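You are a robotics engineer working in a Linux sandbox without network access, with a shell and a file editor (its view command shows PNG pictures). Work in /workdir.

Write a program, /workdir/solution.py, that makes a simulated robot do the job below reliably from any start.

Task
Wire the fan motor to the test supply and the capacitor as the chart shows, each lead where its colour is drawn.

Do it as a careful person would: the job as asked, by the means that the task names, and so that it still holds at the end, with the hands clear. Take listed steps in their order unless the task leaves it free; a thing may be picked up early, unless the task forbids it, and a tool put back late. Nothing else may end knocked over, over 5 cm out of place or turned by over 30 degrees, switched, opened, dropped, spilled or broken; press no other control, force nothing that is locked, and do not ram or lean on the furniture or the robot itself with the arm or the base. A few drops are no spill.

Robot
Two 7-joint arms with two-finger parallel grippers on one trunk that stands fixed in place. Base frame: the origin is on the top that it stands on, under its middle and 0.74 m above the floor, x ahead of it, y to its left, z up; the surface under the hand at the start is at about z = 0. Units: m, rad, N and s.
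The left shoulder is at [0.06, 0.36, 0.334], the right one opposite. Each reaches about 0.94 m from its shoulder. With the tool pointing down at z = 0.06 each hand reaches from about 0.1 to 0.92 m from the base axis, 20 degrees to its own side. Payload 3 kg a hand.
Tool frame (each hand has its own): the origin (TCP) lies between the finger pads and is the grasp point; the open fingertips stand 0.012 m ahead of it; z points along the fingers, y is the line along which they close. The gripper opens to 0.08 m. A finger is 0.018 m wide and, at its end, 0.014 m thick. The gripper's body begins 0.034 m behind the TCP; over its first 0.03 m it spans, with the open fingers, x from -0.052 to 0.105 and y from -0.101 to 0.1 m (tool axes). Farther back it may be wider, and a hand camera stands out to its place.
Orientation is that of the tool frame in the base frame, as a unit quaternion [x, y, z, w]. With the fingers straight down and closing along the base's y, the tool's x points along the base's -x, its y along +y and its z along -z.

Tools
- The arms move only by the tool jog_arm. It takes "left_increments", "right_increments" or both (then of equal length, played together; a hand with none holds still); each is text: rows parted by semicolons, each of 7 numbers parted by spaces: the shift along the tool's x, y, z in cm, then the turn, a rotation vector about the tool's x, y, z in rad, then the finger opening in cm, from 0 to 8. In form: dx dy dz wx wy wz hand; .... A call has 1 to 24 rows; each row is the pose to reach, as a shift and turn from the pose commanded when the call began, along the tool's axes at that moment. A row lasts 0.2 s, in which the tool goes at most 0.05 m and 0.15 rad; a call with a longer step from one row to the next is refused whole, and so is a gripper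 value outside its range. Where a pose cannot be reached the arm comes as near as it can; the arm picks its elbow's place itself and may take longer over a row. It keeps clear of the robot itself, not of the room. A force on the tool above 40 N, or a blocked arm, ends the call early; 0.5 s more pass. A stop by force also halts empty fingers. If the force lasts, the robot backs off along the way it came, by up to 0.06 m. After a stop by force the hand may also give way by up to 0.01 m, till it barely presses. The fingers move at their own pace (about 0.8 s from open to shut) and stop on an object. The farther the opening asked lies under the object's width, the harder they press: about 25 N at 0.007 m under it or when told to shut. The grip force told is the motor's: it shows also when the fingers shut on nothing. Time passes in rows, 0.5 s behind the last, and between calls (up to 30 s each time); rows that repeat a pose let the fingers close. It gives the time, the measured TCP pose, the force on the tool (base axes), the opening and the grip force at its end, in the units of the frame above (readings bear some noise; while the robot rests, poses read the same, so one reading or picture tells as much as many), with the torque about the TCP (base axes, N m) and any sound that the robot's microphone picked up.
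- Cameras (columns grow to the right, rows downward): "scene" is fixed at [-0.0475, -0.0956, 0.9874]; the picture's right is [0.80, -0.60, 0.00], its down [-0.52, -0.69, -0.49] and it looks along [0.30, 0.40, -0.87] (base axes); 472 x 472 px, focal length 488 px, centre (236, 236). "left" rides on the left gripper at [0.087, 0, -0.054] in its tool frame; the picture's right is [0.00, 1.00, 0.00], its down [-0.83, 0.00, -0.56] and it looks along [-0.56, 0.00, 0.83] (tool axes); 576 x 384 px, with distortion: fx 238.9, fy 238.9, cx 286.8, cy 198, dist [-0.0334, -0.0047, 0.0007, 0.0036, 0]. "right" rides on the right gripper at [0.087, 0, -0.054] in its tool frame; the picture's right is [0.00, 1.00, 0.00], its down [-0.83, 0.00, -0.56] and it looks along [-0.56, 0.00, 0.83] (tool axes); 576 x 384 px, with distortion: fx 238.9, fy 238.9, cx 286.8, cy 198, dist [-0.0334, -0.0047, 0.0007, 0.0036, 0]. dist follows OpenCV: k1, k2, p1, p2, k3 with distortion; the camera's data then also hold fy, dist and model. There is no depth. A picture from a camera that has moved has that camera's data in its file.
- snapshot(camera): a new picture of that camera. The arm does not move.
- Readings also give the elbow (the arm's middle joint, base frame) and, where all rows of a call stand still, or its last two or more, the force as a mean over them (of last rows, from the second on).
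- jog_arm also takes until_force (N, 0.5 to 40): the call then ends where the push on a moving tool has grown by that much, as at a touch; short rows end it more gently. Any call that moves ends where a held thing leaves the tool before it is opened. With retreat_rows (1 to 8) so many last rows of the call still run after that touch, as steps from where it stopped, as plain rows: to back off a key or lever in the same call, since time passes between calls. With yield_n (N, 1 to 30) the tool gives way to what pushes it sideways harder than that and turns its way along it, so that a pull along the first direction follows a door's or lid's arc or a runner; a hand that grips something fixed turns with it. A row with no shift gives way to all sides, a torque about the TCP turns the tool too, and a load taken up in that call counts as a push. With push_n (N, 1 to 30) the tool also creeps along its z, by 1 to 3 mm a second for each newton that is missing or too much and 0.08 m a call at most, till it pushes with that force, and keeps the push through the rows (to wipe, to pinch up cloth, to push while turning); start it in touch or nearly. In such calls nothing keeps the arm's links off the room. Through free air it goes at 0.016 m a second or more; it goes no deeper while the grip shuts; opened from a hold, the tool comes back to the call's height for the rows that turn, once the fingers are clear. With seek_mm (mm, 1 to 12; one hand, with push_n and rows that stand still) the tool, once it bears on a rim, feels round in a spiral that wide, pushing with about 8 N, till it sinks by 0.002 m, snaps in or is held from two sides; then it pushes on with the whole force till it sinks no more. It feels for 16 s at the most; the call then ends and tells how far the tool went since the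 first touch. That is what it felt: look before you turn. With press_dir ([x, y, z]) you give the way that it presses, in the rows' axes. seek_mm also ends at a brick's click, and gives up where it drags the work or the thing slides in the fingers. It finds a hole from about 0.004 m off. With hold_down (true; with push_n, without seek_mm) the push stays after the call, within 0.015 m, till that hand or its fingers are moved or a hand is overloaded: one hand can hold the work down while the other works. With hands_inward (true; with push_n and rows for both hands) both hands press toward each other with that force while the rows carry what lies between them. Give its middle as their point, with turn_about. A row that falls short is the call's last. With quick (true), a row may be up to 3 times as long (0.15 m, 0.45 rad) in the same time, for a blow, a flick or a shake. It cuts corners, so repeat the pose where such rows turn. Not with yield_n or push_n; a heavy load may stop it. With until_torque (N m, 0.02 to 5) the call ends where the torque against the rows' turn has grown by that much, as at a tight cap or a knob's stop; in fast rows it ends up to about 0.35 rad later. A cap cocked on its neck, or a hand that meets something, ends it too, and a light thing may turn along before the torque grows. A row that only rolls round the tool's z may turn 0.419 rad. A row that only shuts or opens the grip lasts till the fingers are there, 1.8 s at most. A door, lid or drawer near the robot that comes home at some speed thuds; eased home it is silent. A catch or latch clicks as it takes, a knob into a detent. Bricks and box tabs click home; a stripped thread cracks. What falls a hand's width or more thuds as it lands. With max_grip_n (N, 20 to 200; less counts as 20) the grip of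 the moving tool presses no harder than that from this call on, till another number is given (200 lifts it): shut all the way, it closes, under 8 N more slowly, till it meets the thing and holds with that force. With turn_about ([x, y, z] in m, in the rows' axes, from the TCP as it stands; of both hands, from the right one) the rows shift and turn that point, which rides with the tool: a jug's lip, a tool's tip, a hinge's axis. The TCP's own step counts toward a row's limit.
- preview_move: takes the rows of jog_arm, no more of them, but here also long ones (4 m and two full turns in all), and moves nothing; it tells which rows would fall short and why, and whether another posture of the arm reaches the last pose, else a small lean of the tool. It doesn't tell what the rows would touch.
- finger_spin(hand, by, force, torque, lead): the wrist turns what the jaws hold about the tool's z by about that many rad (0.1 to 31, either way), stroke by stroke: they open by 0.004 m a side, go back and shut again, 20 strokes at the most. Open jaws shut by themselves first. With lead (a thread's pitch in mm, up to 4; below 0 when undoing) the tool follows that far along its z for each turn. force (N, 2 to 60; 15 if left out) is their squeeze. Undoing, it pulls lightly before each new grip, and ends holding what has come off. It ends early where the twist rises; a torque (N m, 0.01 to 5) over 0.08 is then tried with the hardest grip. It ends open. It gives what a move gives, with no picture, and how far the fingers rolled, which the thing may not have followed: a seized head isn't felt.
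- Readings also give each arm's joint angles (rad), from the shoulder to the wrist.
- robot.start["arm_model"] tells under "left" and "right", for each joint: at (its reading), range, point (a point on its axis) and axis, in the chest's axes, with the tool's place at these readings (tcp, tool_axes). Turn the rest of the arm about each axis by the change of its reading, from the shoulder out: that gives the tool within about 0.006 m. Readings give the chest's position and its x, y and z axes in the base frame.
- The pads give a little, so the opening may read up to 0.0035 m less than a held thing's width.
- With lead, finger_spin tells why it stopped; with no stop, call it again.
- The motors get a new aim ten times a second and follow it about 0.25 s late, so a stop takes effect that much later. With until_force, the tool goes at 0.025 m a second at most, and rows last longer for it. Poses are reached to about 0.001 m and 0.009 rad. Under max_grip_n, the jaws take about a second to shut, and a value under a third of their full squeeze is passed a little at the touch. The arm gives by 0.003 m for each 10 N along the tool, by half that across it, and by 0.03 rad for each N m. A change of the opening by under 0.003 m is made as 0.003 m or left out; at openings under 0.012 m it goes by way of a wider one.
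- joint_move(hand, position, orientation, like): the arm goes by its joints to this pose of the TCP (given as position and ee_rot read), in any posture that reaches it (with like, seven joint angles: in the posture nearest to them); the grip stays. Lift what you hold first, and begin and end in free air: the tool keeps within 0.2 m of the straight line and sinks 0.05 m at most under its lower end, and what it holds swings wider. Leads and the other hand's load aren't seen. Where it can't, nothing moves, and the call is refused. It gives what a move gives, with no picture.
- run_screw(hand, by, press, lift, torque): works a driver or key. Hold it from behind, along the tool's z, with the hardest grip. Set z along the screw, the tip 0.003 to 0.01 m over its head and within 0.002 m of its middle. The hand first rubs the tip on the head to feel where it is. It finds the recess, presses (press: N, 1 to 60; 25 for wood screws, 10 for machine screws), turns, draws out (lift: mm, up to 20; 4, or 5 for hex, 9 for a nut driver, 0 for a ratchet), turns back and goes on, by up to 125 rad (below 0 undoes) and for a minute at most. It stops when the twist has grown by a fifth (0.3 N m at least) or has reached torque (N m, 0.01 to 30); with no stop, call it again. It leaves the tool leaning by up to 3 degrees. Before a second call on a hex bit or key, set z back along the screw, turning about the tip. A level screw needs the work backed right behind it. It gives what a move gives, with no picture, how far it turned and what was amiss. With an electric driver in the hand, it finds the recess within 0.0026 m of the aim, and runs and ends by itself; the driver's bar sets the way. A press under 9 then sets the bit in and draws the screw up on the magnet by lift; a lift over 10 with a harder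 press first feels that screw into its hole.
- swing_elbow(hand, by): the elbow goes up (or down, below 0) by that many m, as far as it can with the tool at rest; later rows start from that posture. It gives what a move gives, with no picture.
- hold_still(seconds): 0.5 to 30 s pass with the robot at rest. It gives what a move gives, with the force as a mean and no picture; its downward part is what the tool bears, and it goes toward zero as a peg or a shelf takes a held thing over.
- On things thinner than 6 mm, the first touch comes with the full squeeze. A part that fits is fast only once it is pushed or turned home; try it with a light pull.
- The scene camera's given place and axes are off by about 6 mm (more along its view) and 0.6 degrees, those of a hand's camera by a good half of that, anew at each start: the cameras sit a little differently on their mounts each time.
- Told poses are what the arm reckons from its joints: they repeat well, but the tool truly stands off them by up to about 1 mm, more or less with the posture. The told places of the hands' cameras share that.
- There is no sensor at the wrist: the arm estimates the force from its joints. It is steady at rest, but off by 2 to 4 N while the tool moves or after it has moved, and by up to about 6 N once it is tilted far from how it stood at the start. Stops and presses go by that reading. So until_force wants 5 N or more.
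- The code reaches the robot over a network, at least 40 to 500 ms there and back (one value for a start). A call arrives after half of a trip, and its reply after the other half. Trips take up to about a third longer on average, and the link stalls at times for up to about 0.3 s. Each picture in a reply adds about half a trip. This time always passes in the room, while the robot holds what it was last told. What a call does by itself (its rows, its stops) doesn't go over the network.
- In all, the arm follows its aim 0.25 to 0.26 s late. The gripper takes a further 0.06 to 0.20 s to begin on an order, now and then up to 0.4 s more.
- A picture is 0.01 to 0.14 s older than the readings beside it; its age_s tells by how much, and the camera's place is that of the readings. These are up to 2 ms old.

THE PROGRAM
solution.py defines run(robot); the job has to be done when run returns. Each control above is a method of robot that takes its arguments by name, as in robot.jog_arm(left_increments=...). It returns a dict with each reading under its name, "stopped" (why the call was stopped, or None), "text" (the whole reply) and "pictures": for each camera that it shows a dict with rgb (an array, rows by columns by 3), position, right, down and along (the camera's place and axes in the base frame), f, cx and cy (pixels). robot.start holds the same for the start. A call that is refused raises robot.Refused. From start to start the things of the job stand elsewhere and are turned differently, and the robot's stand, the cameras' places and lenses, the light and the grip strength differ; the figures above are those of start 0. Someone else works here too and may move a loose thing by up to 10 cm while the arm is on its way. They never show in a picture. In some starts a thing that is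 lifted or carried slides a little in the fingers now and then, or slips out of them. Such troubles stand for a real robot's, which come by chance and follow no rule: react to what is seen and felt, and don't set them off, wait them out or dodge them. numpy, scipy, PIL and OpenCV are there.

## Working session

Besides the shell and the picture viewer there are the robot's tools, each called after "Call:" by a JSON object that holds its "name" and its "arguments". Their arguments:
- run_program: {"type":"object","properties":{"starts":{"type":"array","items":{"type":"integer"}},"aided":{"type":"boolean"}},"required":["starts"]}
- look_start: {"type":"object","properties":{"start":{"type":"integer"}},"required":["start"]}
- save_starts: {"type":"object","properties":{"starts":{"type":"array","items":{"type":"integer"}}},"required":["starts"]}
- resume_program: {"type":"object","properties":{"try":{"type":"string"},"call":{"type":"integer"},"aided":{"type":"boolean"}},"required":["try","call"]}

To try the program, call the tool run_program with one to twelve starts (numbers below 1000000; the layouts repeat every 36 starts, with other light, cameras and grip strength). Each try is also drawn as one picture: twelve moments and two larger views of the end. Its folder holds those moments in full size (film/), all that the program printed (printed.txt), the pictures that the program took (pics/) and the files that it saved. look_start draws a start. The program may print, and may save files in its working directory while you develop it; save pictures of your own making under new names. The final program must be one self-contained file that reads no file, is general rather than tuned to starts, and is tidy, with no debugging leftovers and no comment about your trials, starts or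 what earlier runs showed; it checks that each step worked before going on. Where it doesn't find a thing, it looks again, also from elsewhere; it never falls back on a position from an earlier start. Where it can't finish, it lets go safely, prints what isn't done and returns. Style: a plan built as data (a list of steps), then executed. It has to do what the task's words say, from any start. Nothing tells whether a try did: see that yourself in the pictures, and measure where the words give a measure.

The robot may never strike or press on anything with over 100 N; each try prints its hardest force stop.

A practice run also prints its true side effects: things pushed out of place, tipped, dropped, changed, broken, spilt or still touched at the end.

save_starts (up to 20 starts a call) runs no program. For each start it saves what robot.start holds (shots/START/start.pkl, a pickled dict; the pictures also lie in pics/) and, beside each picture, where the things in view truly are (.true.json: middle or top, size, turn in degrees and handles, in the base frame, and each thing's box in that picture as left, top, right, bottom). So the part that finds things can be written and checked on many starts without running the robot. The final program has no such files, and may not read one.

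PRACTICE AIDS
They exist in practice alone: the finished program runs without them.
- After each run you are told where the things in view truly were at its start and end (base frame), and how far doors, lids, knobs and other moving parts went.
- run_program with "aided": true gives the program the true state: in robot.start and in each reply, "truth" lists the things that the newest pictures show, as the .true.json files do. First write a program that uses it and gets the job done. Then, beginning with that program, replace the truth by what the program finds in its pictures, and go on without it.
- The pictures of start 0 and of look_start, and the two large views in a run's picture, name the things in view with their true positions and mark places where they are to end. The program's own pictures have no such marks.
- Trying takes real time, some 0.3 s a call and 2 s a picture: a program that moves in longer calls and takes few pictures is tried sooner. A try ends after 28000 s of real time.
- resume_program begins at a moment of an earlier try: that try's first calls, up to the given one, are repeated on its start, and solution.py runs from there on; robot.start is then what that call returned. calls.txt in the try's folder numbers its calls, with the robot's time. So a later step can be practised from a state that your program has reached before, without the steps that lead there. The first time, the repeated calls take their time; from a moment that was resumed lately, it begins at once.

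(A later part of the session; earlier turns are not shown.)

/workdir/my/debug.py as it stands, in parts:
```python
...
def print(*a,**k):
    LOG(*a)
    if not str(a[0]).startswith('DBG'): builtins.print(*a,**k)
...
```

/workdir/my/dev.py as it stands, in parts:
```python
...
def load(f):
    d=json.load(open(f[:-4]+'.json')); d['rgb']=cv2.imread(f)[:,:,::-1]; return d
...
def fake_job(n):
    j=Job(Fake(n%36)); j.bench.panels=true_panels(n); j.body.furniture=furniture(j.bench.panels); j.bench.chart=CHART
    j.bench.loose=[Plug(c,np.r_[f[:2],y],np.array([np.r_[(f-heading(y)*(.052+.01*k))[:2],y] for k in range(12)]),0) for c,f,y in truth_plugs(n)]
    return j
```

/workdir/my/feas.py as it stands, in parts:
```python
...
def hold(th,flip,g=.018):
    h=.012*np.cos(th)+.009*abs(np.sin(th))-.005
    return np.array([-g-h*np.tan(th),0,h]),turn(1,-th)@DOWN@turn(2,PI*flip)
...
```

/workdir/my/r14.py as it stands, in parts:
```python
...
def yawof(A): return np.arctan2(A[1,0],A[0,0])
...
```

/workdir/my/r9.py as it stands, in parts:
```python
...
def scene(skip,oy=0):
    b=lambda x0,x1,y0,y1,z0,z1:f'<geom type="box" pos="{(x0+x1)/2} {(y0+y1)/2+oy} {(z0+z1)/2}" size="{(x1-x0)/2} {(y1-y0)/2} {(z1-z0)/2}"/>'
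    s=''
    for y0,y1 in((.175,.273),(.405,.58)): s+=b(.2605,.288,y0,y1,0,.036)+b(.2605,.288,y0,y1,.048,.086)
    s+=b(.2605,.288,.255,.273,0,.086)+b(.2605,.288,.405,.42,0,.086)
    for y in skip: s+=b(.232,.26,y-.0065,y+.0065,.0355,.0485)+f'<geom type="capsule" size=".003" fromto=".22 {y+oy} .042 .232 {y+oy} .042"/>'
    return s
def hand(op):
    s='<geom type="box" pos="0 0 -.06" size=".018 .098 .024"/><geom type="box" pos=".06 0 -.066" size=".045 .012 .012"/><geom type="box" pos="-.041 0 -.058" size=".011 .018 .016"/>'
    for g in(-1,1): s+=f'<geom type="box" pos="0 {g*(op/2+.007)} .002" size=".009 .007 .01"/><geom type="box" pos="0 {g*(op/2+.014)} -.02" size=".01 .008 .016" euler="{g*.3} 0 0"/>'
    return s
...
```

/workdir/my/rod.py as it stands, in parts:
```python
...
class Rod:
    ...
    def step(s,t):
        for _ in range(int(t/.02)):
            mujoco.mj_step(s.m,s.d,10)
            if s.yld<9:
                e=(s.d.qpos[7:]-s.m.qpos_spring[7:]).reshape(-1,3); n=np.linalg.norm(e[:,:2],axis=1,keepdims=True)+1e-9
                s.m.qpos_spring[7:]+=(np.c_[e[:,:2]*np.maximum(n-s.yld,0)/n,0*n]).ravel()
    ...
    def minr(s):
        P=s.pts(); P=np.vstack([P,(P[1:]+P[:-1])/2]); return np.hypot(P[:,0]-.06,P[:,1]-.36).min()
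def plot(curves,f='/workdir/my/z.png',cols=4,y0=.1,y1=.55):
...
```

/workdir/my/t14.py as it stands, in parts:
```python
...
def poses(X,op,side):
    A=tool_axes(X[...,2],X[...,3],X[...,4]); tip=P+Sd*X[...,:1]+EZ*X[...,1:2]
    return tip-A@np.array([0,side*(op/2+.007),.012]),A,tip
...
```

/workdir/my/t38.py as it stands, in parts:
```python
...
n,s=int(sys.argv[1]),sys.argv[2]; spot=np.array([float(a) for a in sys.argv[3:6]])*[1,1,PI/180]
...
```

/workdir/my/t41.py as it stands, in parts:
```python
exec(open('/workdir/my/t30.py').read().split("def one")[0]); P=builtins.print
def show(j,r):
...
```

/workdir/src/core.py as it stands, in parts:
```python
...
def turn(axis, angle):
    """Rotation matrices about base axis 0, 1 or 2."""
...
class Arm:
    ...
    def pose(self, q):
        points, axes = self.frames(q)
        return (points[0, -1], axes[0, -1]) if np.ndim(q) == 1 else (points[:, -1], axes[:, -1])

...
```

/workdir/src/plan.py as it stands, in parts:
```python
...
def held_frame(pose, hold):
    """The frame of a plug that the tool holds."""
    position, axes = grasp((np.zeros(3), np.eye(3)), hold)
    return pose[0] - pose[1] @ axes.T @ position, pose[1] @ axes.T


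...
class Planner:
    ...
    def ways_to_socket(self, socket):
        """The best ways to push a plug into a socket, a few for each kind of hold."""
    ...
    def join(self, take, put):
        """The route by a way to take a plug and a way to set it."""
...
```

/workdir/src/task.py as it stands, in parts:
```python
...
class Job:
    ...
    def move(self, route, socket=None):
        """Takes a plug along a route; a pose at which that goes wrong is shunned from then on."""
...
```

```bash
cd /workdir; OMP_NUM_THREADS=1 python my/t38.py 3 FEED .143 .14 -97 | cut -c1-900; cat my/why.py; python -c "
import pickle; s=pickle.load(open('shots/3/start.pkl','rb')); print(s['arm_model']['right']['range'])"
```

```text
l0/18/20s:117 0.016 take 4.9 put 2.4 own 17@12 L6 room 19@8 L8 slack 0.09@0 j7 step 0.24 own L4b25 4.1@22/44 q7 [-3.55 -1.14]
l1/20/40s:127 0.024 take 7.7 put 5.0 own 12@18 L4 room 15@17 L8 slack -0.06@21 j4 step 1.08 joint4 5.0@22/46 q7 [-2.49 -1.78]
r0/18/30s:13 0.024 take 6.9 put 2.1 own 18@11 L8 room 19@5 L8 slack 0.17@20 j7 step 0.16 own L7b42 2.0@1/44 q7 [-2.1  -3.48]
r1/35/30s:12 0.012 take 5.7 put 3.2 own 15@6 L8 room 17@6 L8 slack 0.41@14 j2 step 0.18 room L7b42 0.8@1/44 q7 [ 0.93 -0.33]
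r1/0/-20:113 0.024 take 1.7 put 6.8 own 18@5 L8 room 20@4 L8 slack 0.19@18 j2 step 0.16 own L5b34 3.2@22/40 q7 [ 0.71 -1.18]
r1/0/-20s:116 0.024 take 4.1 put 6.8 own 18@7 L8 room 20@7 L8 slack 0.19@20 j2 step 0.17 own L5b34 3.2@24/44 q7 [ 1.22 -1.18]
r1/0/-20s:115 0.024 take 3.9 put 6.8 own 18@7 L8 room 18@7 L8 slack 0.19@20 j2 step 0.17 own L5b34 3.2@24/44 q7 [ 0.16 -1.18]
r0/10/20s:121 0.02 take 4.6 put 3.7 own 18@17 L5 room 17@11 L8 slack 0.32@20 j7 step 1.13 own L3b20 0.7@22/44 q7 [-2.48  1.76]
l0/5/10:110 0.024 take 0.8 put 2.1 own 17@8 L6 room 19@6 L8 slack 0.04@0 j5 step 0.22 joint5 2.6@0/38 q7 [-3.3  -1.78]
l0/5/20:109 0.024 take 0.8 put 2.5 own 18@9 L8 room 19@6 L8 slack 0.04@0 j5 step 0.22 joint5 2.6@0/40 q7 [-3.3 -1.6]
l0/5/10s:112 0.024 take 3.0 put 2.1 own 17@10 L6 room 19@6 L8 slack 0.06@0 j7 step 0.22 joint3 2.5@22/42 q7 [-3.59 -1.78]
l0/5/20s:111 0.024 take 3.0 put 2.5 own 18@11 L8 room 20@8 L8 slack 0.06@0 j7 step 0.22 joint7 2.1@0/44 q7 [-3.59 -1.6 ]
r0/31/30s:116 0.016 take 8.6 put 2.1 own 18@13 L8 room 18@6 L8 slack 0.24@17 j7 step 0.26 own L7b42 3.0@1/44 q7 [-2.48 -3.2 ]
l0/10/20s:112 0.02 take 3.6 put 1.8 own 18@14 L6 room 19@8 L8 slack 0.08@0 j7 step 0.22 joint7 2.2@1/44 q7 [-3.57 -1.58]
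r0/0/-10:120 0.024 take 1.8 put 5.3 own 19@5 L8 room 17@11 L8 slack 0.30@17 j7 step 1.19 own L5b34 1.1@18/38 q7 [-2.58  1.77]
r0/0/-10s:123 0.024 take 4.1 put 5.3 own 19@7 L8 room 17@13 L8 slack 0.30@19 j7 step 1.18 own L5b34 1.1@20/42 q7 [-2.08  1.77]
r0/0/-10s:124 0.024 take 4.9 put 5.3 own 18@15 L8 room 19@15 L8 slack 0.29@20 j7 step 1.17 own L5b34 0.9@21/44 q7 [-3.01  1.79]
r0/10/10s:122 0.024 take 5.1 put 3.7 own 19@12 L8 room 16@11 L8 slack 0.44@19 j7 step 1.17 own L6b37 1.3@23/42 q7 [-2.53  1.64]
r1/20/40s:10 0.024 take 5.1 put 2.5 own 17@6 L8 room 19@4 L8 slack 0.54@21 j5 step 0.18 own L8b68 0.5@26/46 q7 [ 0.89 -0.07]
l0/10/10s:112 0.024 take 3.5 put 2.1 own 17@11 L8 room 19@7 L8 slack 0.08@0 j7 step 0.24 joint7 2.3@1/42 q7 [-3.57 -1.54]
r0/5/0:121 0.024 take 3.2 put 4.5 own 17@13 L8 room 15@12 L8 slack 0.56@17 j7 step 1.22 own L6b37 1.6@18/38 q7 [-2.73  1.52]
r0/5/10:119 0.024 take 3.2 put 3.0 own 19@10 L8 room 18@9 L8 slack 0.69@17 j7 step 1.12 own L6b37 1.2@0/38 q7 [-2.79  1.39]
r0/5/0s:123 0.024 take 4.4 put 4.5 own 19@15 L8 room 15@14 L8 slack 0.56@19 j7 step 1.26 own L6b37 1.6@20/42 q7 [-2.32  1.51]
r0/5/10s:120 0.024 take 4.4 put 3.0 own 19@13 L8 room 16@12 L8 slack 0.70@19 j7 step 1.15 room L8b43 0.5@15/42 q7 [-2.35  1.37]
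r0/25/30s:12 0.016 take 6.8 put 1.8 own 18@6 L7 room 17@6 L8 slack 0.22@18 j7 step 0.22 own L7b42 2.0@1/44 q7 [-2.32 -3.35]
puts l0/18/20/16:2.4 r0/25/30/16:1.8 l0/10/10/24:2.1 r0/10/10/24:3.7 r1/35/40/16:2.2 r0/31/30/16:2.1 l0/10/20/20:1.8 r0/10/20/20:3.7 r0/18/30/24:2.1 r1/35/30/12:3.2 r0/31/40/20:2.6 r0/5/0/24:4.5 l0/5/10/24:2.1 r0/5/10/24:3.0 l1/20/40/24:5.0 r1/20/40/24:2.5 l0/5/20/24:2.5 r1/0/-20/24:6.8 r0/25/40/24:3.0 r0/0/-10/24:5.3
takes l0/0/12:0.5 l0/0/12s:2.6 l0/0/12s:3.4 l0/0/16:0.5 l0/0/16s:2.6 l0/0/16s:3.5 l0/0/20:0.6 l0/0/20s:2.8 l0/0/20s:3.7 l0/0/24:0.7 l0/0/24s:2.9 l0/0/24s:4.0 l0/5/12:0.5 l0/5/12s:2.7 l0/5/12s:3.8 l0/5/16:0.6 l0/5/16s:2.8 l0/5/20:0.7 l0/5/20s:2.9 l0/5/24:0.8 l0/5/24s:3.0 l0/10/12:3.4 l0/10/12s:3.2 l0/10/12s:5.0 l0/10/16:5.0 l0/10/16s:3.4 l0/10/16s:5.7 l0/10/20s:3.6 l0/10/24s:3.5 l0/18/12s:4.6 l0/18/16s:4.9 l0/18/20s:5.6 l0/18/24s:6.5 l0/25/12s:6.4 l0/25/16s:7.2 l0/25/20s:7.9 l0/31/12s:6.6 l0/31/16s:7.4 l1/0/12:0.4 l1/0/12s:2.8 l1/0/12s:2.5 l1/0/16:0.5 l1/0/16s:2.9 l1/0/16s:2.6 l1/0/20:0.5 l1/0/20s:3.1 l1/0/20s:2.6 l1/0/24:0.6 l1/0/24s:3.2 l1/0/24s:2.6 l1/6/12:0.5 l1/6/12s:3.0 l1/6/16:0.6 l1/6/16s:3.2 l1/6/16s:3.6 l1/6/20:0.7 l1/6/20s:3.4 l1/6/24:0.8 l1/6/24s:3.7 l1/12/12s:3.9 l1/12/16s:4.2 l1/12/20s:4.7 l1/12/24s:5.1 l1/20/12s:5.2 l1/20/16s:5.9 l1/20/20s:6.7 l1/20/24s:7.7 l1/35/12s:8.0 r0
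_crowd=Body.crowding; LAST={}
def _c(self,hand,paths,free,leeway):
    o=_crowd(self,hand,paths,free,leeway); LAST['m']=o[0]; return o
Body.crowding=_c
def why():
    m=LAST['m']; i,k=np.unravel_index(m.argmax(),m.shape); nb=len(BALLS)
    what=f'own L{BALL_LINK[k]}b{k}' if k<nb else f'room L{BALL_LINK[k-nb]}b{k-nb}' if k<2*nb else f'leeway{k-2*nb}' if k<2*nb+4 else f'joint{(k-2*nb-4)%7+1}'
    return f'{what} {m[i,k]:.1f}@{i}/{len(m)}'
[[-2.86234, 2.86234], [-1.72788, 1.72788], [-2.86234, 2.86234], [0.10472, 3.03687], [-2.86234, 2.86234], [-0.57596, 3.12414], [-3.64774, 2.07694]]
```

```bash
cd /workdir; cat > my/ends.py <<'EOF'
import cv2,glob,sys,numpy as np
ims=[]
for d in sum((sorted(glob.glob('/workdir/runs/'+a)) for a in sys.argv[1:]),[]):
    im=cv2.imread(d+'/film.png')[760:940,190:400]; im=cv2.resize(im,None,fx=1.9,fy=1.9,interpolation=cv2.INTER_CUBIC); cv2.putText(im,d.split('/')[-1],(4,330),0,.6,(0,255,0),2); ims.append(im)
while len(ims)%4: ims.append(0*ims[0])
cv2.imwrite('/workdir/my/z.png',np.vstack([np.hstack(ims[i:i+4]) for i in range(0,len(ims),4)]))
EOF
python my/ends.py "039_*" "040_start"{0,1,2,13,16}; python - <<'EOF'
import pickle,glob
for d in sorted(glob.glob('/workdir/runs/039_*')+glob.glob('/workdir/runs/040_*')):
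    out={}
    for f in sorted(glob.glob(d+'/snap*.pkl')):
        s=pickle.load(open(f,'rb'))
        for t in s['truth'] or []:
            if 'lead' in t['name'] and len(s['seated'])==8: out[t['name'][:3]]=(t['centre'],round(min(c[0] for c in t['corners']),3),t['top_z'],f[-6:-4])
    print(d[-11:],{k:v for k,v in out.items() if k in('yel','blu')})
EOF
```

```text
/039_start3 {'yel': ([0.182, 0.346, 0.018], 0.156, 0.042, '28'), 'blu': ([0.207, 0.322, 0.023], 0.188, 0.042, '28')}
/039_start6 {'yel': ([0.221, 0.357, 0.026], 0.197, 0.042, '32'), 'blu': ([0.209, 0.32, 0.019], 0.189, 0.043, '32')}
/040_start0 {'yel': ([0.221, 0.357, 0.022], 0.194, 0.042, '32'), 'blu': ([0.169, 0.318, 0.021], 0.193, 0.044, '32')}
/040_start1 {'yel': ([0.173, 0.362, 0.061], 0.171, 0.102, '45'), 'blu': ([0.177, 0.315, 0.049], 0.166, 0.08, '45')}
040_start11 {}
040_start13 {'yel': ([0.215, 0.355, 0.025], 0.194, 0.042, '43'), 'blu': ([0.203, 0.32, 0.018], 0.185, 0.043, '43')}
040_start16 {'yel': ([0.224, 0.355, 0.021], 0.194, 0.042, '47'), 'blu': ([0.208, 0.324, 0.017], 0.186, 0.043, '47')}
/040_start2 {'yel': ([0.201, 0.307, 0.015], 0.182, 0.042, '58'), 'blu': ([0.194, 0.274, 0.026], 0.183, 0.042, '58')}
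```

View /workdir/my/z.png

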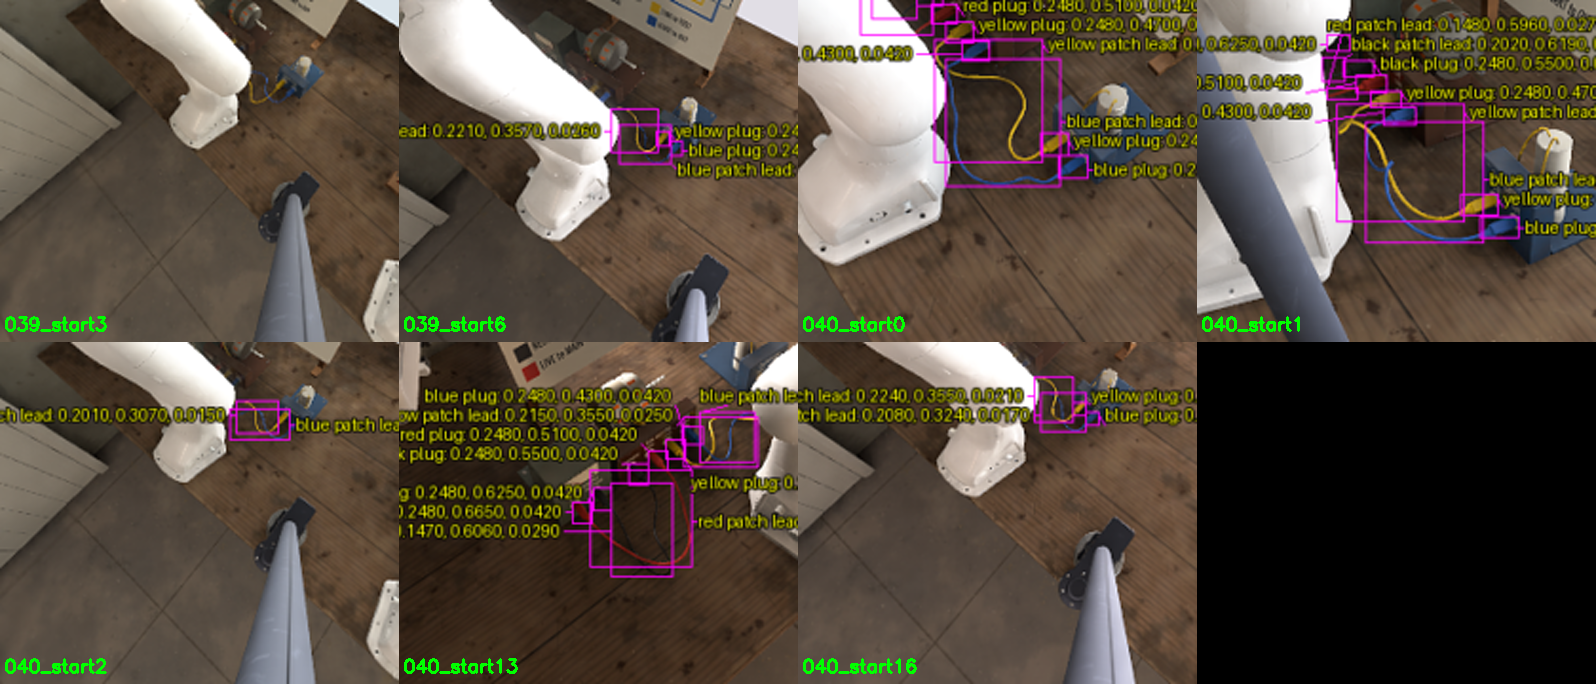

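```bash
cd /workdir
cat my/rod.py; cat my/r18.py
```

```text
# my own offline model of one lead (not used by the solution)
import mujoco, numpy as np
from scipy.spatial.transform import Rotation as R
def rest(N,L):
    D=(L-.1075)/2
    a=np.linspace(0,1,50); leg=np.c_[-D*a,-.008*(3*a*a-2*a**3)]; t=np.linspace(0,np.pi,50)
    P=np.vstack([leg,np.c_[-D-.034*np.sin(t),.026-.034*np.cos(t)],(leg*[1,-1]+[0,.052])[::-1]])
    s=np.r_[0,np.cumsum(np.linalg.norm(np.diff(P,axis=0),axis=1))]; u=np.linspace(0,s[-1],N+1)
    return np.c_[np.interp(u,s,P[:,0]),np.interp(u,s,P[:,1])]
class Rod:
    """plug A at spot; mate on side (+1: to the left of A's pin). plug frame origin = body front."""
    def __init__(s,spot,side,L=.34,EI=1.5e-4,tw=2.,N=16,w=.022,mp=.008,yld=9.,off=(0,0),extra='',end=1,fl=0,hand='<geom type="capsule" size=".008" fromto="0 0 0 0 0 .06"/>'):
        P=rest(N,L)*[1,side]; d=np.diff(P,axis=0); l=np.linalg.norm(d,axis=1); ang=np.unwrap(np.arctan2(d[:,1],d[:,0])); s.N=N; s.yld=yld; k=EI/l.mean()
        plug=f'<geom type="box" size=".014 .0065 .0065" pos="-.014 0 0" mass="{mp}"/><geom type="capsule" size=".002" fromto="0 0 0 .016 0 0" mass=".001"/><geom type="capsule" size=".003" fromto="-.028 0 0 -.036 0 0" mass=".0002"/>'
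        def J(f=1): return ''.join(f'<joint axis="{a}" frictionloss="{fl*k}" stiffness="{kk*f}" damping="{kk*.05}" armature="2e-6"/>' for a,kk in(('0 0 1',k),('0 1 0',k),('1 0 0',k*tw)))
        x='';prev=0;pos=-.041
        for i in range(N):
            x+=f'<body name="c{i}" pos="{pos} 0 0" euler="0 0 {ang[i]-prev}">{J(end if i==0 else 1)}<geom type="capsule" size=".002" fromto="0 0 0 {l[i]} 0 0" mass="{w*l[i]}"/>'; prev=ang[i]; pos=l[i]
        x+=f'<body name="B" pos="{pos} 0 0" euler="0 0 {-prev}">{J(end)}<body name="B2" pos=".041 0 0">{plug}</body></body>'+'</body>'*N
        ox,oy=off
        box=lambda x0,x1,y0,y1,h:f'<geom type="box" pos="{(x0+x1)/2+ox} {(y0+y1)/2+oy} {h/2}" size="{(x1-x0)/2} {(y1-y0)/2} {h/2}" contype="2" conaffinity="0"/>'
        xml=f'''<mujoco><compiler angle="radian"/><option timestep=".002" integrator="implicitfast"/><default><geom friction=".6" conaffinity="1" solref=".005 1"/></default><worldbody>
<geom type="plane" size="2 2 1"/><geom type="cylinder" size=".1 .1" pos=".06 .36 .1"/>{extra}
<body name="mA" mocap="true"/><body name="mB" mocap="true"/><body name="mF" mocap="true" pos="1 1 1">{hand}</body>
<body name="A" pos="{spot[0]} {spot[1]} .0066" euler="0 0 {spot[2]}"><freejoint/>{plug}{x}</body></worldbody>
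<equality><weld body1="mA" body2="A" relpose="0 0 0 1 0 0 0" active="false" solref=".006 1"/><weld body1="mB" body2="B2" relpose="0 0 0 1 0 0 0" active="false" solref=".006 1"/></equality></mujoco>'''
        s.m=mujoco.MjModel.from_xml_string(xml); s.d=mujoco.MjData(s.m); mujoco.mj_forward(s.m,s.d); s.ids=[s.m.body(f'c{i}').id for i in range(N)]+[s.m.body('B').id]
        s.body=[s.m.body('A').id,s.m.body('B2').id]; s.step(.3)
    def step(s,t):
        for _ in range(int(t/.02)):
            mujoco.mj_step(s.m,s.d,10)
            if s.yld<9:
                e=(s.d.qpos[7:]-s.m.qpos_spring[7:]).reshape(-1,3); n=np.linalg.norm(e[:,:2],axis=1,keepdims=True)+1e-9
                s.m.qpos_spring[7:]+=(np.c_[e[:,:2]*np.maximum(n-s.yld,0)/n,0*n]).ravel()
    def pose(s,i): return s.d.xpos[s.body[i]].copy(),s.d.xmat[s.body[i]].reshape(3,3).copy()
    def put(s,i,p,a): s.d.mocap_pos[i]=p; s.d.mocap_quat[i]=R.from_matrix(a).as_quat()[[3,0,1,2]]
    def move(s,i,*poses,v=.12):
        cur=s.pose(i); s.put(i,*cur); s.d.eq_active[i]=1
        for p,a in poses:
            p=np.array(p,float); a=a if np.ndim(a)==2 else R.from_euler('ZYX',a,degrees=True).as_matrix()
            rv=R.from_matrix(cur[1].T@a).as_rotvec(); n=int(max(np.linalg.norm(p-cur[0])/v,np.linalg.norm(rv)/1.2)/.02)+1
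            for t in np.arange(1,n+1)/n: s.put(i,cur[0]+(p-cur[0])*t,cur[1]@R.from_rotvec(rv*t).as_matrix()); s.step(.02)
            cur=(p,a)
    def pts(s): return s.d.xpos[s.ids].copy()
    def minr(s):
        P=s.pts(); P=np.vstack([P,(P[1:]+P[:-1])/2]); return np.hypot(P[:,0]-.06,P[:,1]-.36).min()
def plot(curves,f='/workdir/my/z.png',cols=4,y0=.1,y1=.55):
    import cv2; ims=[]; k=700
    for name,Ps in curves:
        W=int((y1-y0)*k); im=np.full((310,W,3),255,np.uint8)
        T=lambda P:np.c_[(y1-P[:,1])*k,(.33-P[:,0])*k]; S=lambda P:np.c_[(y1-P[:,1])*k,305-P[:,2]*k]
        cv2.circle(im,(int((y1-.36)*k),int(.27*k)),int(.1*k),(200,200,200),1); im[205:]=245
        for j,P in enumerate(Ps):
            for F in (T,S): cv2.polylines(im,[F(np.array(P)).astype(np.int32)],False,[(0,0,0),(0,0,255),(255,0,0),(0,160,0)][j%4],1,cv2.LINE_AA)
        cv2.putText(im,name,(3,12),0,.4,(0,0,0),1); im[:,-1]=im[-1]=0; ims.append(im)
    while len(ims)%cols: ims.append(ims[0]*0+255)
    cv2.imwrite(f,np.vstack([np.hstack(ims[i:i+cols]) for i in range(0,len(ims),cols)]))
exec(open('/workdir/my/r17.py').read().split("VIAS=")[0])
def lay(a):
    name,spot,y1,st,kk=a; k=dict(K,**kk); seated=(.245,.47) if y1<.45 else ()
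    r=RD.Rod((spot[0],spot[1],np.radians(spot[2])),1,extra=scene(seated),**k); p,A=r.pose(0)
    F=lambda x,y,z,yaw,roll=0,pitch=0:((x,y,z),turn(2,np.radians(yaw))@turn(1,np.radians(pitch))@turn(0,np.radians(roll)))
    r.move(0,(p+[0,0,.03],A),F(*st[0]),v=.04); P0=r.pts()
    r.move(0,*[F(*s) for s in st[1:]],v=.03); P1=r.pts(); roll=st[-1][4] if len(st[-1])>4 else 0
    r.move(0,F(.235,y1,.075,0,roll),F(.235,y1,.042,0,roll),F(.26,y1,.042,0,roll),v=.03); r.step(1)
    p,A=r.pose(1); yaw=yawof(A)%(2*PI); R0=turn(2,yaw).T@A
    return name,(round(p[0],2),round(p[1],2),int(np.degrees(yaw)),int(np.degrees(np.arctan2(R0[2,1],R0[1,1])))),[P0,P0,P1,r.pts()]
PATHS={'old':[(.22,-.03,.38,60),(.235,.2,.15,0,-20),(.235,.3,.08,0,-20)],
 'old0':[(.22,-.03,.38,60),(.235,.2,.15,0),(.235,.3,.08,0)],
 'new':[(.22,-.02,.38,90),(.21,.13,.14,80),(.235,.22,.09,0),(.235,.33,.08,0,-20)],
 'new2':[(.22,-.05,.38,90),(.22,.08,.16,90),(.235,.2,.09,45),(.235,.3,.08,0,-20)],
 'new3':[(.25,-.05,.38,110),(.23,.1,.12,100),(.235,.2,.09,45),(.235,.3,.08,0,-20)],
 'new4':[(.22,-.05,.38,90),(.22,.12,.1,90),(.235,.22,.09,30),(.235,.3,.08,0,-20)]}
KK=({},dict(yld=.25),dict(yld=9),dict(yld=.35,w=.022,mp=.008),dict(EI=.8e-4),dict(tw=.7))
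if __name__=='__main__':
    names=sys.argv[1:] or PATHS
    jobs=[(n,sp,y1,PATHS[n],kk) for n in names for sp,y1 in(((.198,.103,121),.47),((.379,.123,95),.43)) for kk in KK]
    with Pool(2) as p: out=p.map(lay,jobs)
    for i in range(0,len(out),6): print(out[i][0],jobs[i][2],*[' '.join(map(str,o[1]))+' |' for o in out[i:i+6]])
    plot2([(f'{o[0]} {j[2]} {j[4]}',o[2]) for o,j in zip(out,jobs)][::3][:24])
```

```bash
cd /workdir; sed -n '1,/VIAS=/p' my/r17.py | cut -c1-260; cat > my/r19.py <<'EOF'
exec(open('/workdir/my/r17.py').read().split("VIAS=")[0])
import copy
F=lambda x,y,z,yaw,pitch=0,roll=0:((x,y,z),turn(2,np.radians(yaw))@turn(1,-np.radians(pitch))@turn(0,np.radians(roll)))
def first(kk,y1=.47,roll=-20):
    r=RD.Rod((.2,.1,np.radians(100)),1,extra=scene(()),**dict(K,**kk)); p,A=r.pose(0)
    st=((-0.045,-0.52,.43,90),(-0.045,-0.45,0.33,90),(-0.04,-0.35,0.19,75),(-0.025,-0.27,0.1,15),(-0.025,-0.19,0.08,0))
    r.move(0,(p+[0,0,.03],A),*[F(.26+x,.49+y,z,w) for x,y,z,w in st],F(.235,y1,.075,0,0,roll),F(.235,y1,.042,0,0,roll),F(.26,y1,.042,0,0,roll),v=.04); r.step(1)
    return r
def feed(r0,path,y2=.245):
    r=copy.copy(r0); r.m=copy.copy(r0.m); r.d=copy.copy(r0.d)
    p,A=r.pose(1); R0=turn(2,yawof(A)).T@A; spin=turn(0,np.round(np.arctan2(R0[2,1],R0[1,1])/(PI/2))*PI/2)
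    roll=path[-1][5] if len(path[-1])>5 else 0
    P=[F(.26+s[0]/100,.225+s[1]/100,s[2]/100,*s[3:]) for s in path]+[F(.235,y2,.075,0,0,roll),F(.235,y2,.042,0,0,roll),F(.26,y2,.042,0,0,roll)]
    r.move(1,*[(p,a@spin) for p,a in P],v=.04); r.step(1); return r
def parse(s): return [tuple(float(v) for v in w.replace('/',',').split(',')) for w in s.split()]
FEEDS={k:parse(v) for k,v in {
 'F r0/25':'-13,-8,3/231,-0,-0 -12,-8,4/245,-4,-4 -13,-7,5/252,-8,-7 -10,-5,7/259,-13,-7 -6,-1,10/274,-20,-1 -4,2,9/284,-22,0 -3,2,9/291,-27,2 -3,-0,9/309,-31,10 -4,-2,7/342,-18,22 -4,0,7/358,-5,30',
 'F r1/0':'-12,-8,3/268,0,0 -12,-5,4/267,0,-0 -10,-2,6/272,-1,0 -7,0,7/280,-2,-1 -5,1,7/292,-1,-2 -4,1,7/304,1,-3 -4,1,8/317,2,-7 -3,2,10/335,4,-11 -3,3,9/354,-1,-20',
 'S r1/20':'-13,-8,3/232,-0,-0 -13,-9,4/247,-3,-4 -13,-7,5/257,-7,-11 -11,-4,7/268,-13,-11 -7,-0,8/284,-17,-5 -5,0,6/292,-17,-3 -4,1,6/303,-20,1 -4,2,6/317,-23,9 -4,2,6/334,-18,22 -4,2,7/349,-8,32 -3,2,7/360,-0,40',
 'S l0/5':'-8,-8,3/308,0,0 -10,-10,4/290,-2,5 -10,-9,4/272,-5,7 -11,-7,4/260,-8,7 -9,-5,5/262,-12,9 -8,-3,7/267,-15,11 -5,-1,9/281,-14,13 -3,-1,10/292,-10,13 -0,-1,11/318,-2,11 -3,-2,10/340,0,9 -4,-0,8/352,0,10',
 'ideal':'-12,-5.5,3.5/260 -9,0,6/270 -5,3,7/315,0,20',
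 'y240':'-10,-7,3/240 -7,-2,4/240 -5,1,5/260 -4,2,6/310,0,20',
 'y225':'-9,-7,3/225 -6,-2,4/225 -5,1,5/260 -4,2,6/310,0,20',
 'low':'-9,-7,2/260 -6,-2,2/260 -4,2,3/270 -4,2,5/310,0,20',
 'none':'-8,-6,4/300 -5,-2,6/340,0,20'}.items()}
KK=({},dict(yld=.25),dict(yld=9),dict(yld=.35,w=.022,mp=.008),dict(EI=.8e-4),dict(tw=.7))
def one(kk):
    r0=first(kk); p,A=r0.pose(1); R=[feed(r0,v) for v in FEEDS.values()]
    return (p[:2].round(3),round(np.degrees(yawof(A)))),[(r.minr(),r.pts()) for r in R],r0.pts()
if __name__=='__main__':
    with Pool(2) as p: out=p.map(one,KK)
    print([o[0] for o in out])
    for i,k in enumerate(FEEDS): print(k,' '.join('%.0f/%.0f/%.0f'%(o[1][i][0]*1e3,o[1][i][1][:,2].max()*1e3,o[1][i][1][8,0]*1e3) for o in out))
    RD.plot([(str(kk),[o[2],o[1][0][1],o[1][2][1],o[1][5][1]]) for kk,o in zip(KK,out)],cols=3)
EOF
time OMP_NUM_THREADS=1 python my/r19.py
```

```text
exec(open('/workdir/my/r16.py').read().split("if __name__=='__main__':\n    C=")[0])
import copy
def laid(spot,y1,top,h,kk):
    k=dict(K,**kk); seated=(.245,.47) if y1<.45 else ()
    r=RD.Rod((spot[0],spot[1],np.radians(spot[2])),1,extra=scene(seated),**k); p,A=r.pose(0)
    r.move(0,(p+[0,0,.03],A),(top[:3],turn(2,np.radians(top[3]))),v=.05)
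    r.move(0,((.235,.2,h+.1),np.eye(3)),((.235,.3,h),np.eye(3)),((.235,y1,max(h,.05)),np.eye(3)),((.235,y1,.042),np.eye(3)),((.26,y1,.042),np.eye(3)),v=.05); r.step(1)
    return r
def second(r,y0,via):
    r=copy.deepcopy(r); P1=r.pts(); p,A=r.pose(1); yaw=yawof(A)%(2*PI)
    R0=turn(2,yaw).T@A; X=turn(0,np.round(np.arctan2(R0[2,1],R0[1,1])/(PI/2))*PI/2)
    r.move(1,((p[0],p[1],.03),A),*[((x,y,z),turn(2,np.radians(a))@X) for x,y,z,a in via],v=.06); P2=r.pts()
    r.move(1,((.235,y0,.05),X),((.235,y0,.042),X),((.26,y0,.042),X),v=.06); r.step(1.5)
    return int(r.minr()*1000),[P1,P2,P1,r.pts()]
VIAS=[[(.13,.17,.03,255),(.16,.21,.05,270)],[(.13,.17,.03,255),(.17,.23,.05,270),(.21,.26,.06,315)],[(.1,.17,.03,240),(.14,.2,.04,240),(.19,.23,.06,290)],
[(array([0.087, 0.152]), -107), (array([0.156, 0.144]), -102), (array([0.092, 0.152]), -104), (array([0.149, 0.138]), -92), (array([0.124, 0.139]), -90), (array([0.176, 0.137]), -88)]
F r0/25 102/96/166 157/42/265 102/99/164 145/41/247 113/41/180 102/107/181
F r1/0 117/42/193 162/42/262 111/42/175 143/42/241 122/41/199 102/110/178
S r1/20 102/102/167 158/43/264 102/97/164 150/41/249 117/41/200 102/108/183
S l0/5 113/42/177 140/42/248 110/41/170 121/41/214 114/41/177 102/107/180
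ideal 120/41/196 156/42/260 110/41/170 147/41/247 120/41/198 102/107/182
y240 122/41/202 158/42/259 110/41/170 146/41/246 120/41/199 102/74/175
y225 124/41/205 158/42/259 110/41/170 146/41/246 120/41/199 102/64/179
low 123/41/202 162/42/257 110/41/170 149/41/244 120/41/199 102/89/174
none 115/41/180 152/42/258 110/41/169 131/42/232 117/41/187 102/102/185
real	0m27.354s
user	0m52.377s
sys	0m0.092s
```

```bash
cd /workdir; cat > my/r20.py <<'EOF'
exec(open('/workdir/my/r19.py').read().split("def one(kk)")[0])
def path(pitch,roll,z=6,yaw=260): return [(-12,-5.5,3.5,yaw,pitch/3,0),(-9,0,z,270,pitch,0),(-5,3,z+1,315,pitch,roll/2),(-3,2,7,355,0,roll)]
V={f'p{p} r{r} z{z}':path(p,r,z) for p,r,z in [(0,-20,6),(0,0,6),(0,20,6),(0,40,6),(-20,-20,6),(-20,0,6),(-20,40,6),(-10,40,6),(15,40,6),(0,40,10),(-20,40,3)]}
KK=({},dict(yld=.25),dict(yld=.35,w=.022,mp=.008),dict(EI=.8e-4),dict(tw=.7),dict(tw=1.2,yld=.3),dict(tw=1.2,yld=.3,w=.012,mp=.005))
def one(a):
    kk,y1,r1,y2=a; r0=first(kk,y1,r1); R=[feed(r0,v,y2) for v in V.values()]
    return [(r.minr(),r.pts()) for r in R]
if __name__=='__main__':
    print(K)
    for y1,r1,y2 in ((.47,-20,.245),(.47,30,.245),(.43,20,.205)):
        with Pool(2) as p: out=p.map(one,[(k,y1,r1,y2) for k in KK])
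        print('first',y1,r1)
        for i,k in enumerate(V): print('  %-14s'%k,' '.join('%.0f/%-3.0f'%(o[i][0]*1e3,o[i][1][:,2].max()*1e3) for o in out))
EOF
time OMP_NUM_THREADS=1 python my/r20.py; OMP_NUM_THREADS=1 python my/t30.py 1 3 0 6 13 16 2
```

```text
{'L': 0.339, 'EI': 0.000145, 'tw': 1.5, 'end': 10, 'yld': 0.5, 'N': 20, 'mp': 0.004, 'w': 0.015}
first 0.47 -20
  p0 r-20 z6     118/42  164/42  147/41  122/41  102/109 102/73  102/87 
  p0 r0 z6       118/42  160/42  148/42  121/41  102/108 102/76  102/89 
  p0 r20 z6      120/41  157/42  148/41  120/41  102/108 102/78  102/90 
  p0 r40 z6      102/102 156/45  148/41  102/41  102/108 102/80  102/91 
  p-20 r-20 z6   119/42  163/42  147/41  125/41  102/109 102/79  102/90 
  p-20 r0 z6     118/42  160/42  148/41  124/41  102/108 102/82  102/92 
  p-20 r40 z6    102/102 159/42  150/41  119/41  102/107 102/86  102/93 
  p-10 r40 z6    102/101 157/43  149/41  116/41  102/107 102/83  102/92 
  p15 r40 z6     102/101 153/47  144/41  116/41  102/108 102/77  102/90 
  p0 r40 z10     102/101 155/42  147/41  102/41  102/108 102/80  102/91 
  p-20 r40 z3    102/102 159/45  151/41  122/41  102/107 102/87  102/94 
first 0.47 30
  p0 r-20 z6     122/42  155/42  144/42  124/42  122/42  150/42  151/42 
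  p0 r0 z6       121/42  153/42  143/42  124/42  123/42  149/42  151/42 
  p0 r20 z6      119/42  150/42  143/42  122/42  119/49  147/42  149/42 
  p0 r40 z6      115/45  149/42  142/42  115/41  114/51  146/42  148/43 
  p-20 r-20 z6   122/42  150/42  142/42  124/42  123/42  151/42  153/42 
  p-20 r0 z6     122/42  152/42  143/42  124/42  121/42  150/42  151/42 
  p-20 r40 z6    115/45  154/42  143/42  115/41  114/51  149/42  150/42 
  p-10 r40 z6    115/45  152/42  143/42  115/41  114/51  148/42  149/42 
  p15 r40 z6     115/44  142/42  138/42  116/41  115/51  143/42  144/43 
  p0 r40 z10     115/45  148/42  136/42  115/41  114/51  143/42  144/42 
  p-20 r40 z3    115/45  153/42  146/42  116/41  114/51  150/42  151/43 
first 0.43 20
  p0 r-20 z6     124/42  151/42  146/42  126/42  102/84  138/42  139/42 
  p0 r0 z6       124/42  151/42  145/42  125/42  102/84  138/42  139/42 
  p0 r20 z6      123/42  151/42  145/42  123/42  102/85  138/42  138/42 
  p0 r40 z6      125/43  151/45  145/41  122/41  102/85  137/43  138/44 
  p-20 r-20 z6   120/42  151/42  145/41  123/42  102/77  138/41  140/42 
  p-20 r0 z6     119/42  151/42  144/42  123/42  102/78  138/42  139/42 
  p-20 r40 z6    118/45  151/43  144/41  120/41  102/80  138/42  139/43 
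  p-10 r40 z6    122/44  151/44  145/41  120/41  102/85  137/43  138/43 
  p15 r40 z6     127/43  151/47  145/42  125/42  102/85  140/45  140/46 
  p0 r40 z10     110/44  151/42  144/41  119/41  102/85  137/42  137/42 
  p-20 r40 z3    127/44  151/46  145/42  124/42  102/80  138/44  139/45 
1 LIN STAGE r0/20:7 | STA r1/0/20s:11 | aside l0/20:1 | COM l1/20/-10:3 | MAI l0/18/-10:5 33s
3 STA r1/0/20s:11 | COM l1/20/-10:3 | MAI l0/10/-10:4 9s
0 aside l1/15c:11 | LIN l1/20/-20:10 | STA r1/0/20:9 | MAI l0/10/-10:4 19s
6 LIN l1/35/-30:11 | STA r1/0/20:9 | COM l1/20/-10:3 | MAI l0/10/-10:4 24s
13 STA r1/0/20:9 | COM l1/20/-10:3 | MAI STAGE l0/0c:4 9s
16 aside l1/40s:6 | LIN l1/20/-30s:17 | STA r1/0/20:9 | aside l1/20:1 | COM l1/20/-10:3 | MAI l0/18/-10:5 35s
2 aside l1/20:2 | STA r1/0/40:8 | COM l0/31/-40:5 9s
real	1m57.739s
user	3m26.785s
sys	0m0.181s
```

```bash
cd /workdir; cat > my/t42.py <<'EOF'
exec(open('/workdir/my/t30.py').read().split("def one")[0]); P=builtins.print
order=['LINK','FEED','START','OUT','COMMON','NEUTRAL','MAIN','LIVE']
def one(a):
    n,s=a; j=fake_job(n); b=j.bench; b.loose=[]; b.seated=set(order[:order.index(s)])
    return f'{n} {s} '+' '.join(f"{w.hand[0]}{w.hold.flip}/{np.degrees(w.hold.pitch):.0f}/{np.degrees(Rotation.from_matrix(held_frame(w.poses[-1],w.hold)[1]).as_rotvec()[0]):.0f}/{w.hold.back*1e3:.0f}{'g'*int(w.poses[2][0][0]-w.poses[1][0][0]<.025)}:{w.costs.min():.1f}" for w in sorted(j.planner.ways_to_socket(s),key=lambda w:w.costs.min())[:16])
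if __name__=='__main__':
    with Pool(2) as p:
        for o in p.imap(one,[(int(n),s) for n in sys.argv[1].split(',') for s in (sys.argv[2:] or order)]): P(o)
EOF
OMP_NUM_THREADS=1 python my/t42.py 3,2 LINK START FEED OUT LIVE
```

```text
3 LINK l0/18/-20/16:1.2 l0/5/-10/20:1.4 l0/10/-20/16:1.5 l0/0/-10/24:1.8 l0/25/-30/16:1.9 l0/10/-10/16:1.9 l1/20/-20/20:2.1 l0/25/-20/12:2.2 l0/31/-30/12:2.3 l0/18/-30/20:2.7 l0/5/0/16:2.9 l1/20/-30/24:2.9 l1/35/-30/12:3.2 l0/31/-20/12g:3.9 l0/0/0/20:4.5 l1/35/-20/12g:6.7
3 START r1/0/20/20g:5.3 l1/6/-10/16:5.6 r1/0/30/20g:5.9 r1/6/20/16g:6.4
3 FEED r0/25/30/16:1.8 l0/10/20/20:1.8 l0/5/10/24:2.1 r0/31/30/16:2.1 l0/10/10/24:2.1 r0/18/30/24:2.1 r1/35/40/16:2.2 l0/18/20/16:2.4 r1/20/40/24:2.5 l0/5/20/24:2.5 r0/31/40/20:2.6 r0/5/10/24:3.0 r0/25/40/24:3.0 r1/35/30/12:3.2 r0/10/20/20:3.7 r0/10/10/24:3.7
3 OUT l0/10/10/20:1.0 l0/5/10/24:1.2 r1/20/20/16:1.5 r1/12/20/16:1.5 r1/20/30/16:1.5 r0/18/30/16:1.5 r1/12/30/20:1.5 r0/10/30/20:1.6 r0/25/30/16:1.6 l0/18/10/16:1.7 r1/6/30/24:1.7 r1/6/20/20:1.8 r0/5/30/24:1.8 r0/18/40/20:1.8 l1/0/40/24:1.8 l0/0/40/24:1.9
3 LIVE l1/35/-30/16:0.4 l1/35/-20/16:0.4 l1/20/-40/16:0.7 l0/31/-20/24:0.7 l0/31/0/20:0.9 l1/12/-40/16:1.0 l1/20/0/16:1.3 l0/25/-10/24:1.9 l0/25/0/24:2.0
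2 LINK l1/20/-30/20g:4.7 r1/0/30/20g:5.6 r1/0/20/24g:6.9
2 START r1/0/40/12:4.2 r1/0/20/20g:5.1 l1/0/30/20g:5.2 l1/0/20/20g:6.0 r1/6/10/12g:6.6 r1/6/40/12g:7.1
2 FEED l0/10/10/24:1.0 l0/18/10/20:1.6 r0/25/30/16:1.8 l0/5/0/24:1.8 r0/18/30/24:2.1 l0/10/0/24:2.1 r0/31/20/16:2.2 r0/10/10/24:2.6 r1/35/30/16:2.8 r1/20/40/24:2.9 r1/0/-20/24:3.0 l1/20/40/24:3.1 r1/35/10/16:3.1 r0/0/-10/24:3.2 r0/10/0/24:3.2 r0/25/20/16:3.2
2 OUT l0/10/30/20:1.2 l0/10/10/20:1.3 l1/0/40/24:1.3 l1/6/30/24:1.3 l0/5/30/24:1.3 l0/0/40/24:1.4 l1/12/30/20:1.5 r1/12/20/16:1.5 r1/20/20/16:1.5 r1/12/30/20:1.5 l1/20/30/16:1.6 r0/10/30/20:1.6 l0/5/10/24:1.7 r1/6/30/24:1.7 r1/6/20/20:1.8 r1/20/30/16:1.8
2 LIVE l1/35/-30/16:0.5 l1/20/-40/16:0.7 l1/35/-20/16:0.7 l0/31/0/20:0.7 l0/31/-20/24:0.9 l1/12/-40/16:1.0 l1/20/0/16:1.1 l0/25/0/24:1.8 l0/25/-10/24:2.6
```

```bash
cd /workdir; cat > my/r21.py <<'EOF'
exec(open('/workdir/my/r19.py').read().split("def one(kk)")[0])
def path(roll,r0=0,pre=()): return list(pre)+[(-12,-5.5,3.5,260,0,r0),(-9,0,6,270,-10,r0),(-5,3,7,315,-10,r0+roll/2),(-3,2,7,355,0,r0+roll)]
V={'base':path(30),'spin-90':path(30,-90),'spin+90':path(30,90),
 'stretch':path(30,0,[(-7,-12,3,270)]),'stretch2':path(30,0,[(-3,-12.5,3,280)]),
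 'stretch330':path(30,0,[(-3,-10,3,330)]),
 'y225':parse('-9,-7,3/225 -6,-2,4/225 -5,1,5/260 -4,2,6/310,0,30'),
 'y200':parse('-10,-4,3/200 -7,2,4/200 -5,4,5/260 -4,3,6/310,0,30'),
 'over':parse('-10,-6,4/260 -4,-1,11/270 0,3,11/270 0,4,11/315,0,10 -3,2,10/355,0,30'),
 'far':parse('-10,-6,4/260 -5,0,5/270 -3,7,5/270 -3,7,6/315,0,10 -3,2,7/355,0,30'),
 'far2':parse('-6,-6,4/300 -3,-2,6/350 -3,3,6/360,0,20 -1,9,5/360,0,30 -3,6,6/360,0,30'),
 'gap':parse('-6,-6,4/300 -3,-2,6/350 -3,3,6/360,0,20 -2,9,5/360,0,30 4,10,4/360,0,30 -2,9,4/360,0,30 -3,6,6/360,0,30'),
 'gap270':parse('-10,-6,4/260 -5,0,5/270 -2,7,5/270 3,9,4/270 3,9,4/330,0,10 -2,9,4/360,0,30 -3,6,6/360,0,30'),
}
KK=({},dict(yld=.25),dict(yld=.35),dict(yld=9),dict(tw=.7),dict(tw=1.2,yld=.3),dict(tw=1.2,yld=.3,w=.012,mp=.005),dict(EI=2.5e-4,yld=.3))
def one(a):
    kk,y1,r1,y2=a; r0=first(kk,y1,r1); R=[feed(r0,v,y2) for v in V.values()]
    p,A=r0.pose(1); R0=turn(2,yawof(A)).T@A
    return [(r.minr(),r.pts()) for r in R],r0.pts(),(*p[:2].round(3),round(np.degrees(yawof(A))),round(np.degrees(np.arctan2(R0[2,1],R0[1,1]))))
if __name__=='__main__':
    for y1,r1,y2 in ((.47,-20,.245),):
        with Pool(2) as p: out=p.map(one,[(k,y1,r1,y2) for k in KK])
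        print('first',y1,r1,[tuple(map(float,o[2])) for o in out])
        for i,k in enumerate(V): print('  %-14s'%k,' '.join('%.0f/%-3.0f'%(o[0][i][0]*1e3,o[0][i][1][:,2].max()*1e3) for o in out))
    RD.plot([(str(kk),[o[1],o[0][0][1],o[0][1][1],o[0][-2][1]]) for kk,o in zip(KK,out)],cols=4)
EOF
time OMP_NUM_THREADS=1 python my/r21.py
```

```text
first 0.47 -20 [(0.087, 0.152, -107.0, 0.0), (0.156, 0.144, -102.0, 0.0), (0.096, 0.15, -105.0, 0.0), (0.092, 0.152, -104.0, 0.0), (0.176, 0.137, -88.0, -180.0), (0.155, 0.13, -90.0, 90.0), (0.134, 0.132, -96.0, 90.0), (0.245, 0.174, -61.0, 171.0)]
  base           120/41  157/42  149/41  106/41  102/108 102/81  102/91  102/115
  spin-90        114/42  148/42  133/42  107/43  102/110 151/41  154/42  102/112
  spin+90        102/106 165/85  102/101 102/105 102/90  102/91  102/102 108/60 
  stretch        120/41  158/42  151/41  106/41  102/108 160/68  102/104 102/113
  stretch2       128/41  158/42  152/42  106/41  102/107 160/57  102/108 102/112
  stretch330     120/41  159/43  152/42  106/41  102/108 102/104 102/107 102/113
  y225           129/41  157/42  147/41  106/41  102/64  102/99  102/98  102/112
  y200           132/41  160/41  151/41  106/41  102/55  102/101 102/103 102/73 
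  over           117/41  157/42  146/41  102/90  102/108 102/70  102/81  102/115
  far            141/41  162/48  152/45  106/41  102/107 102/73  113/80  102/114
  far2           131/41  153/44  136/42  106/41  102/97  105/72  106/84  102/109
  gap            135/41  152/46  137/48  106/41  102/96  119/72  137/80  102/110
  gap270         138/48  156/42  154/49  106/41  102/54  108/73  123/81  117/97 
real	1m30.979s
user	2m51.986s
sys	0m0.174s
```

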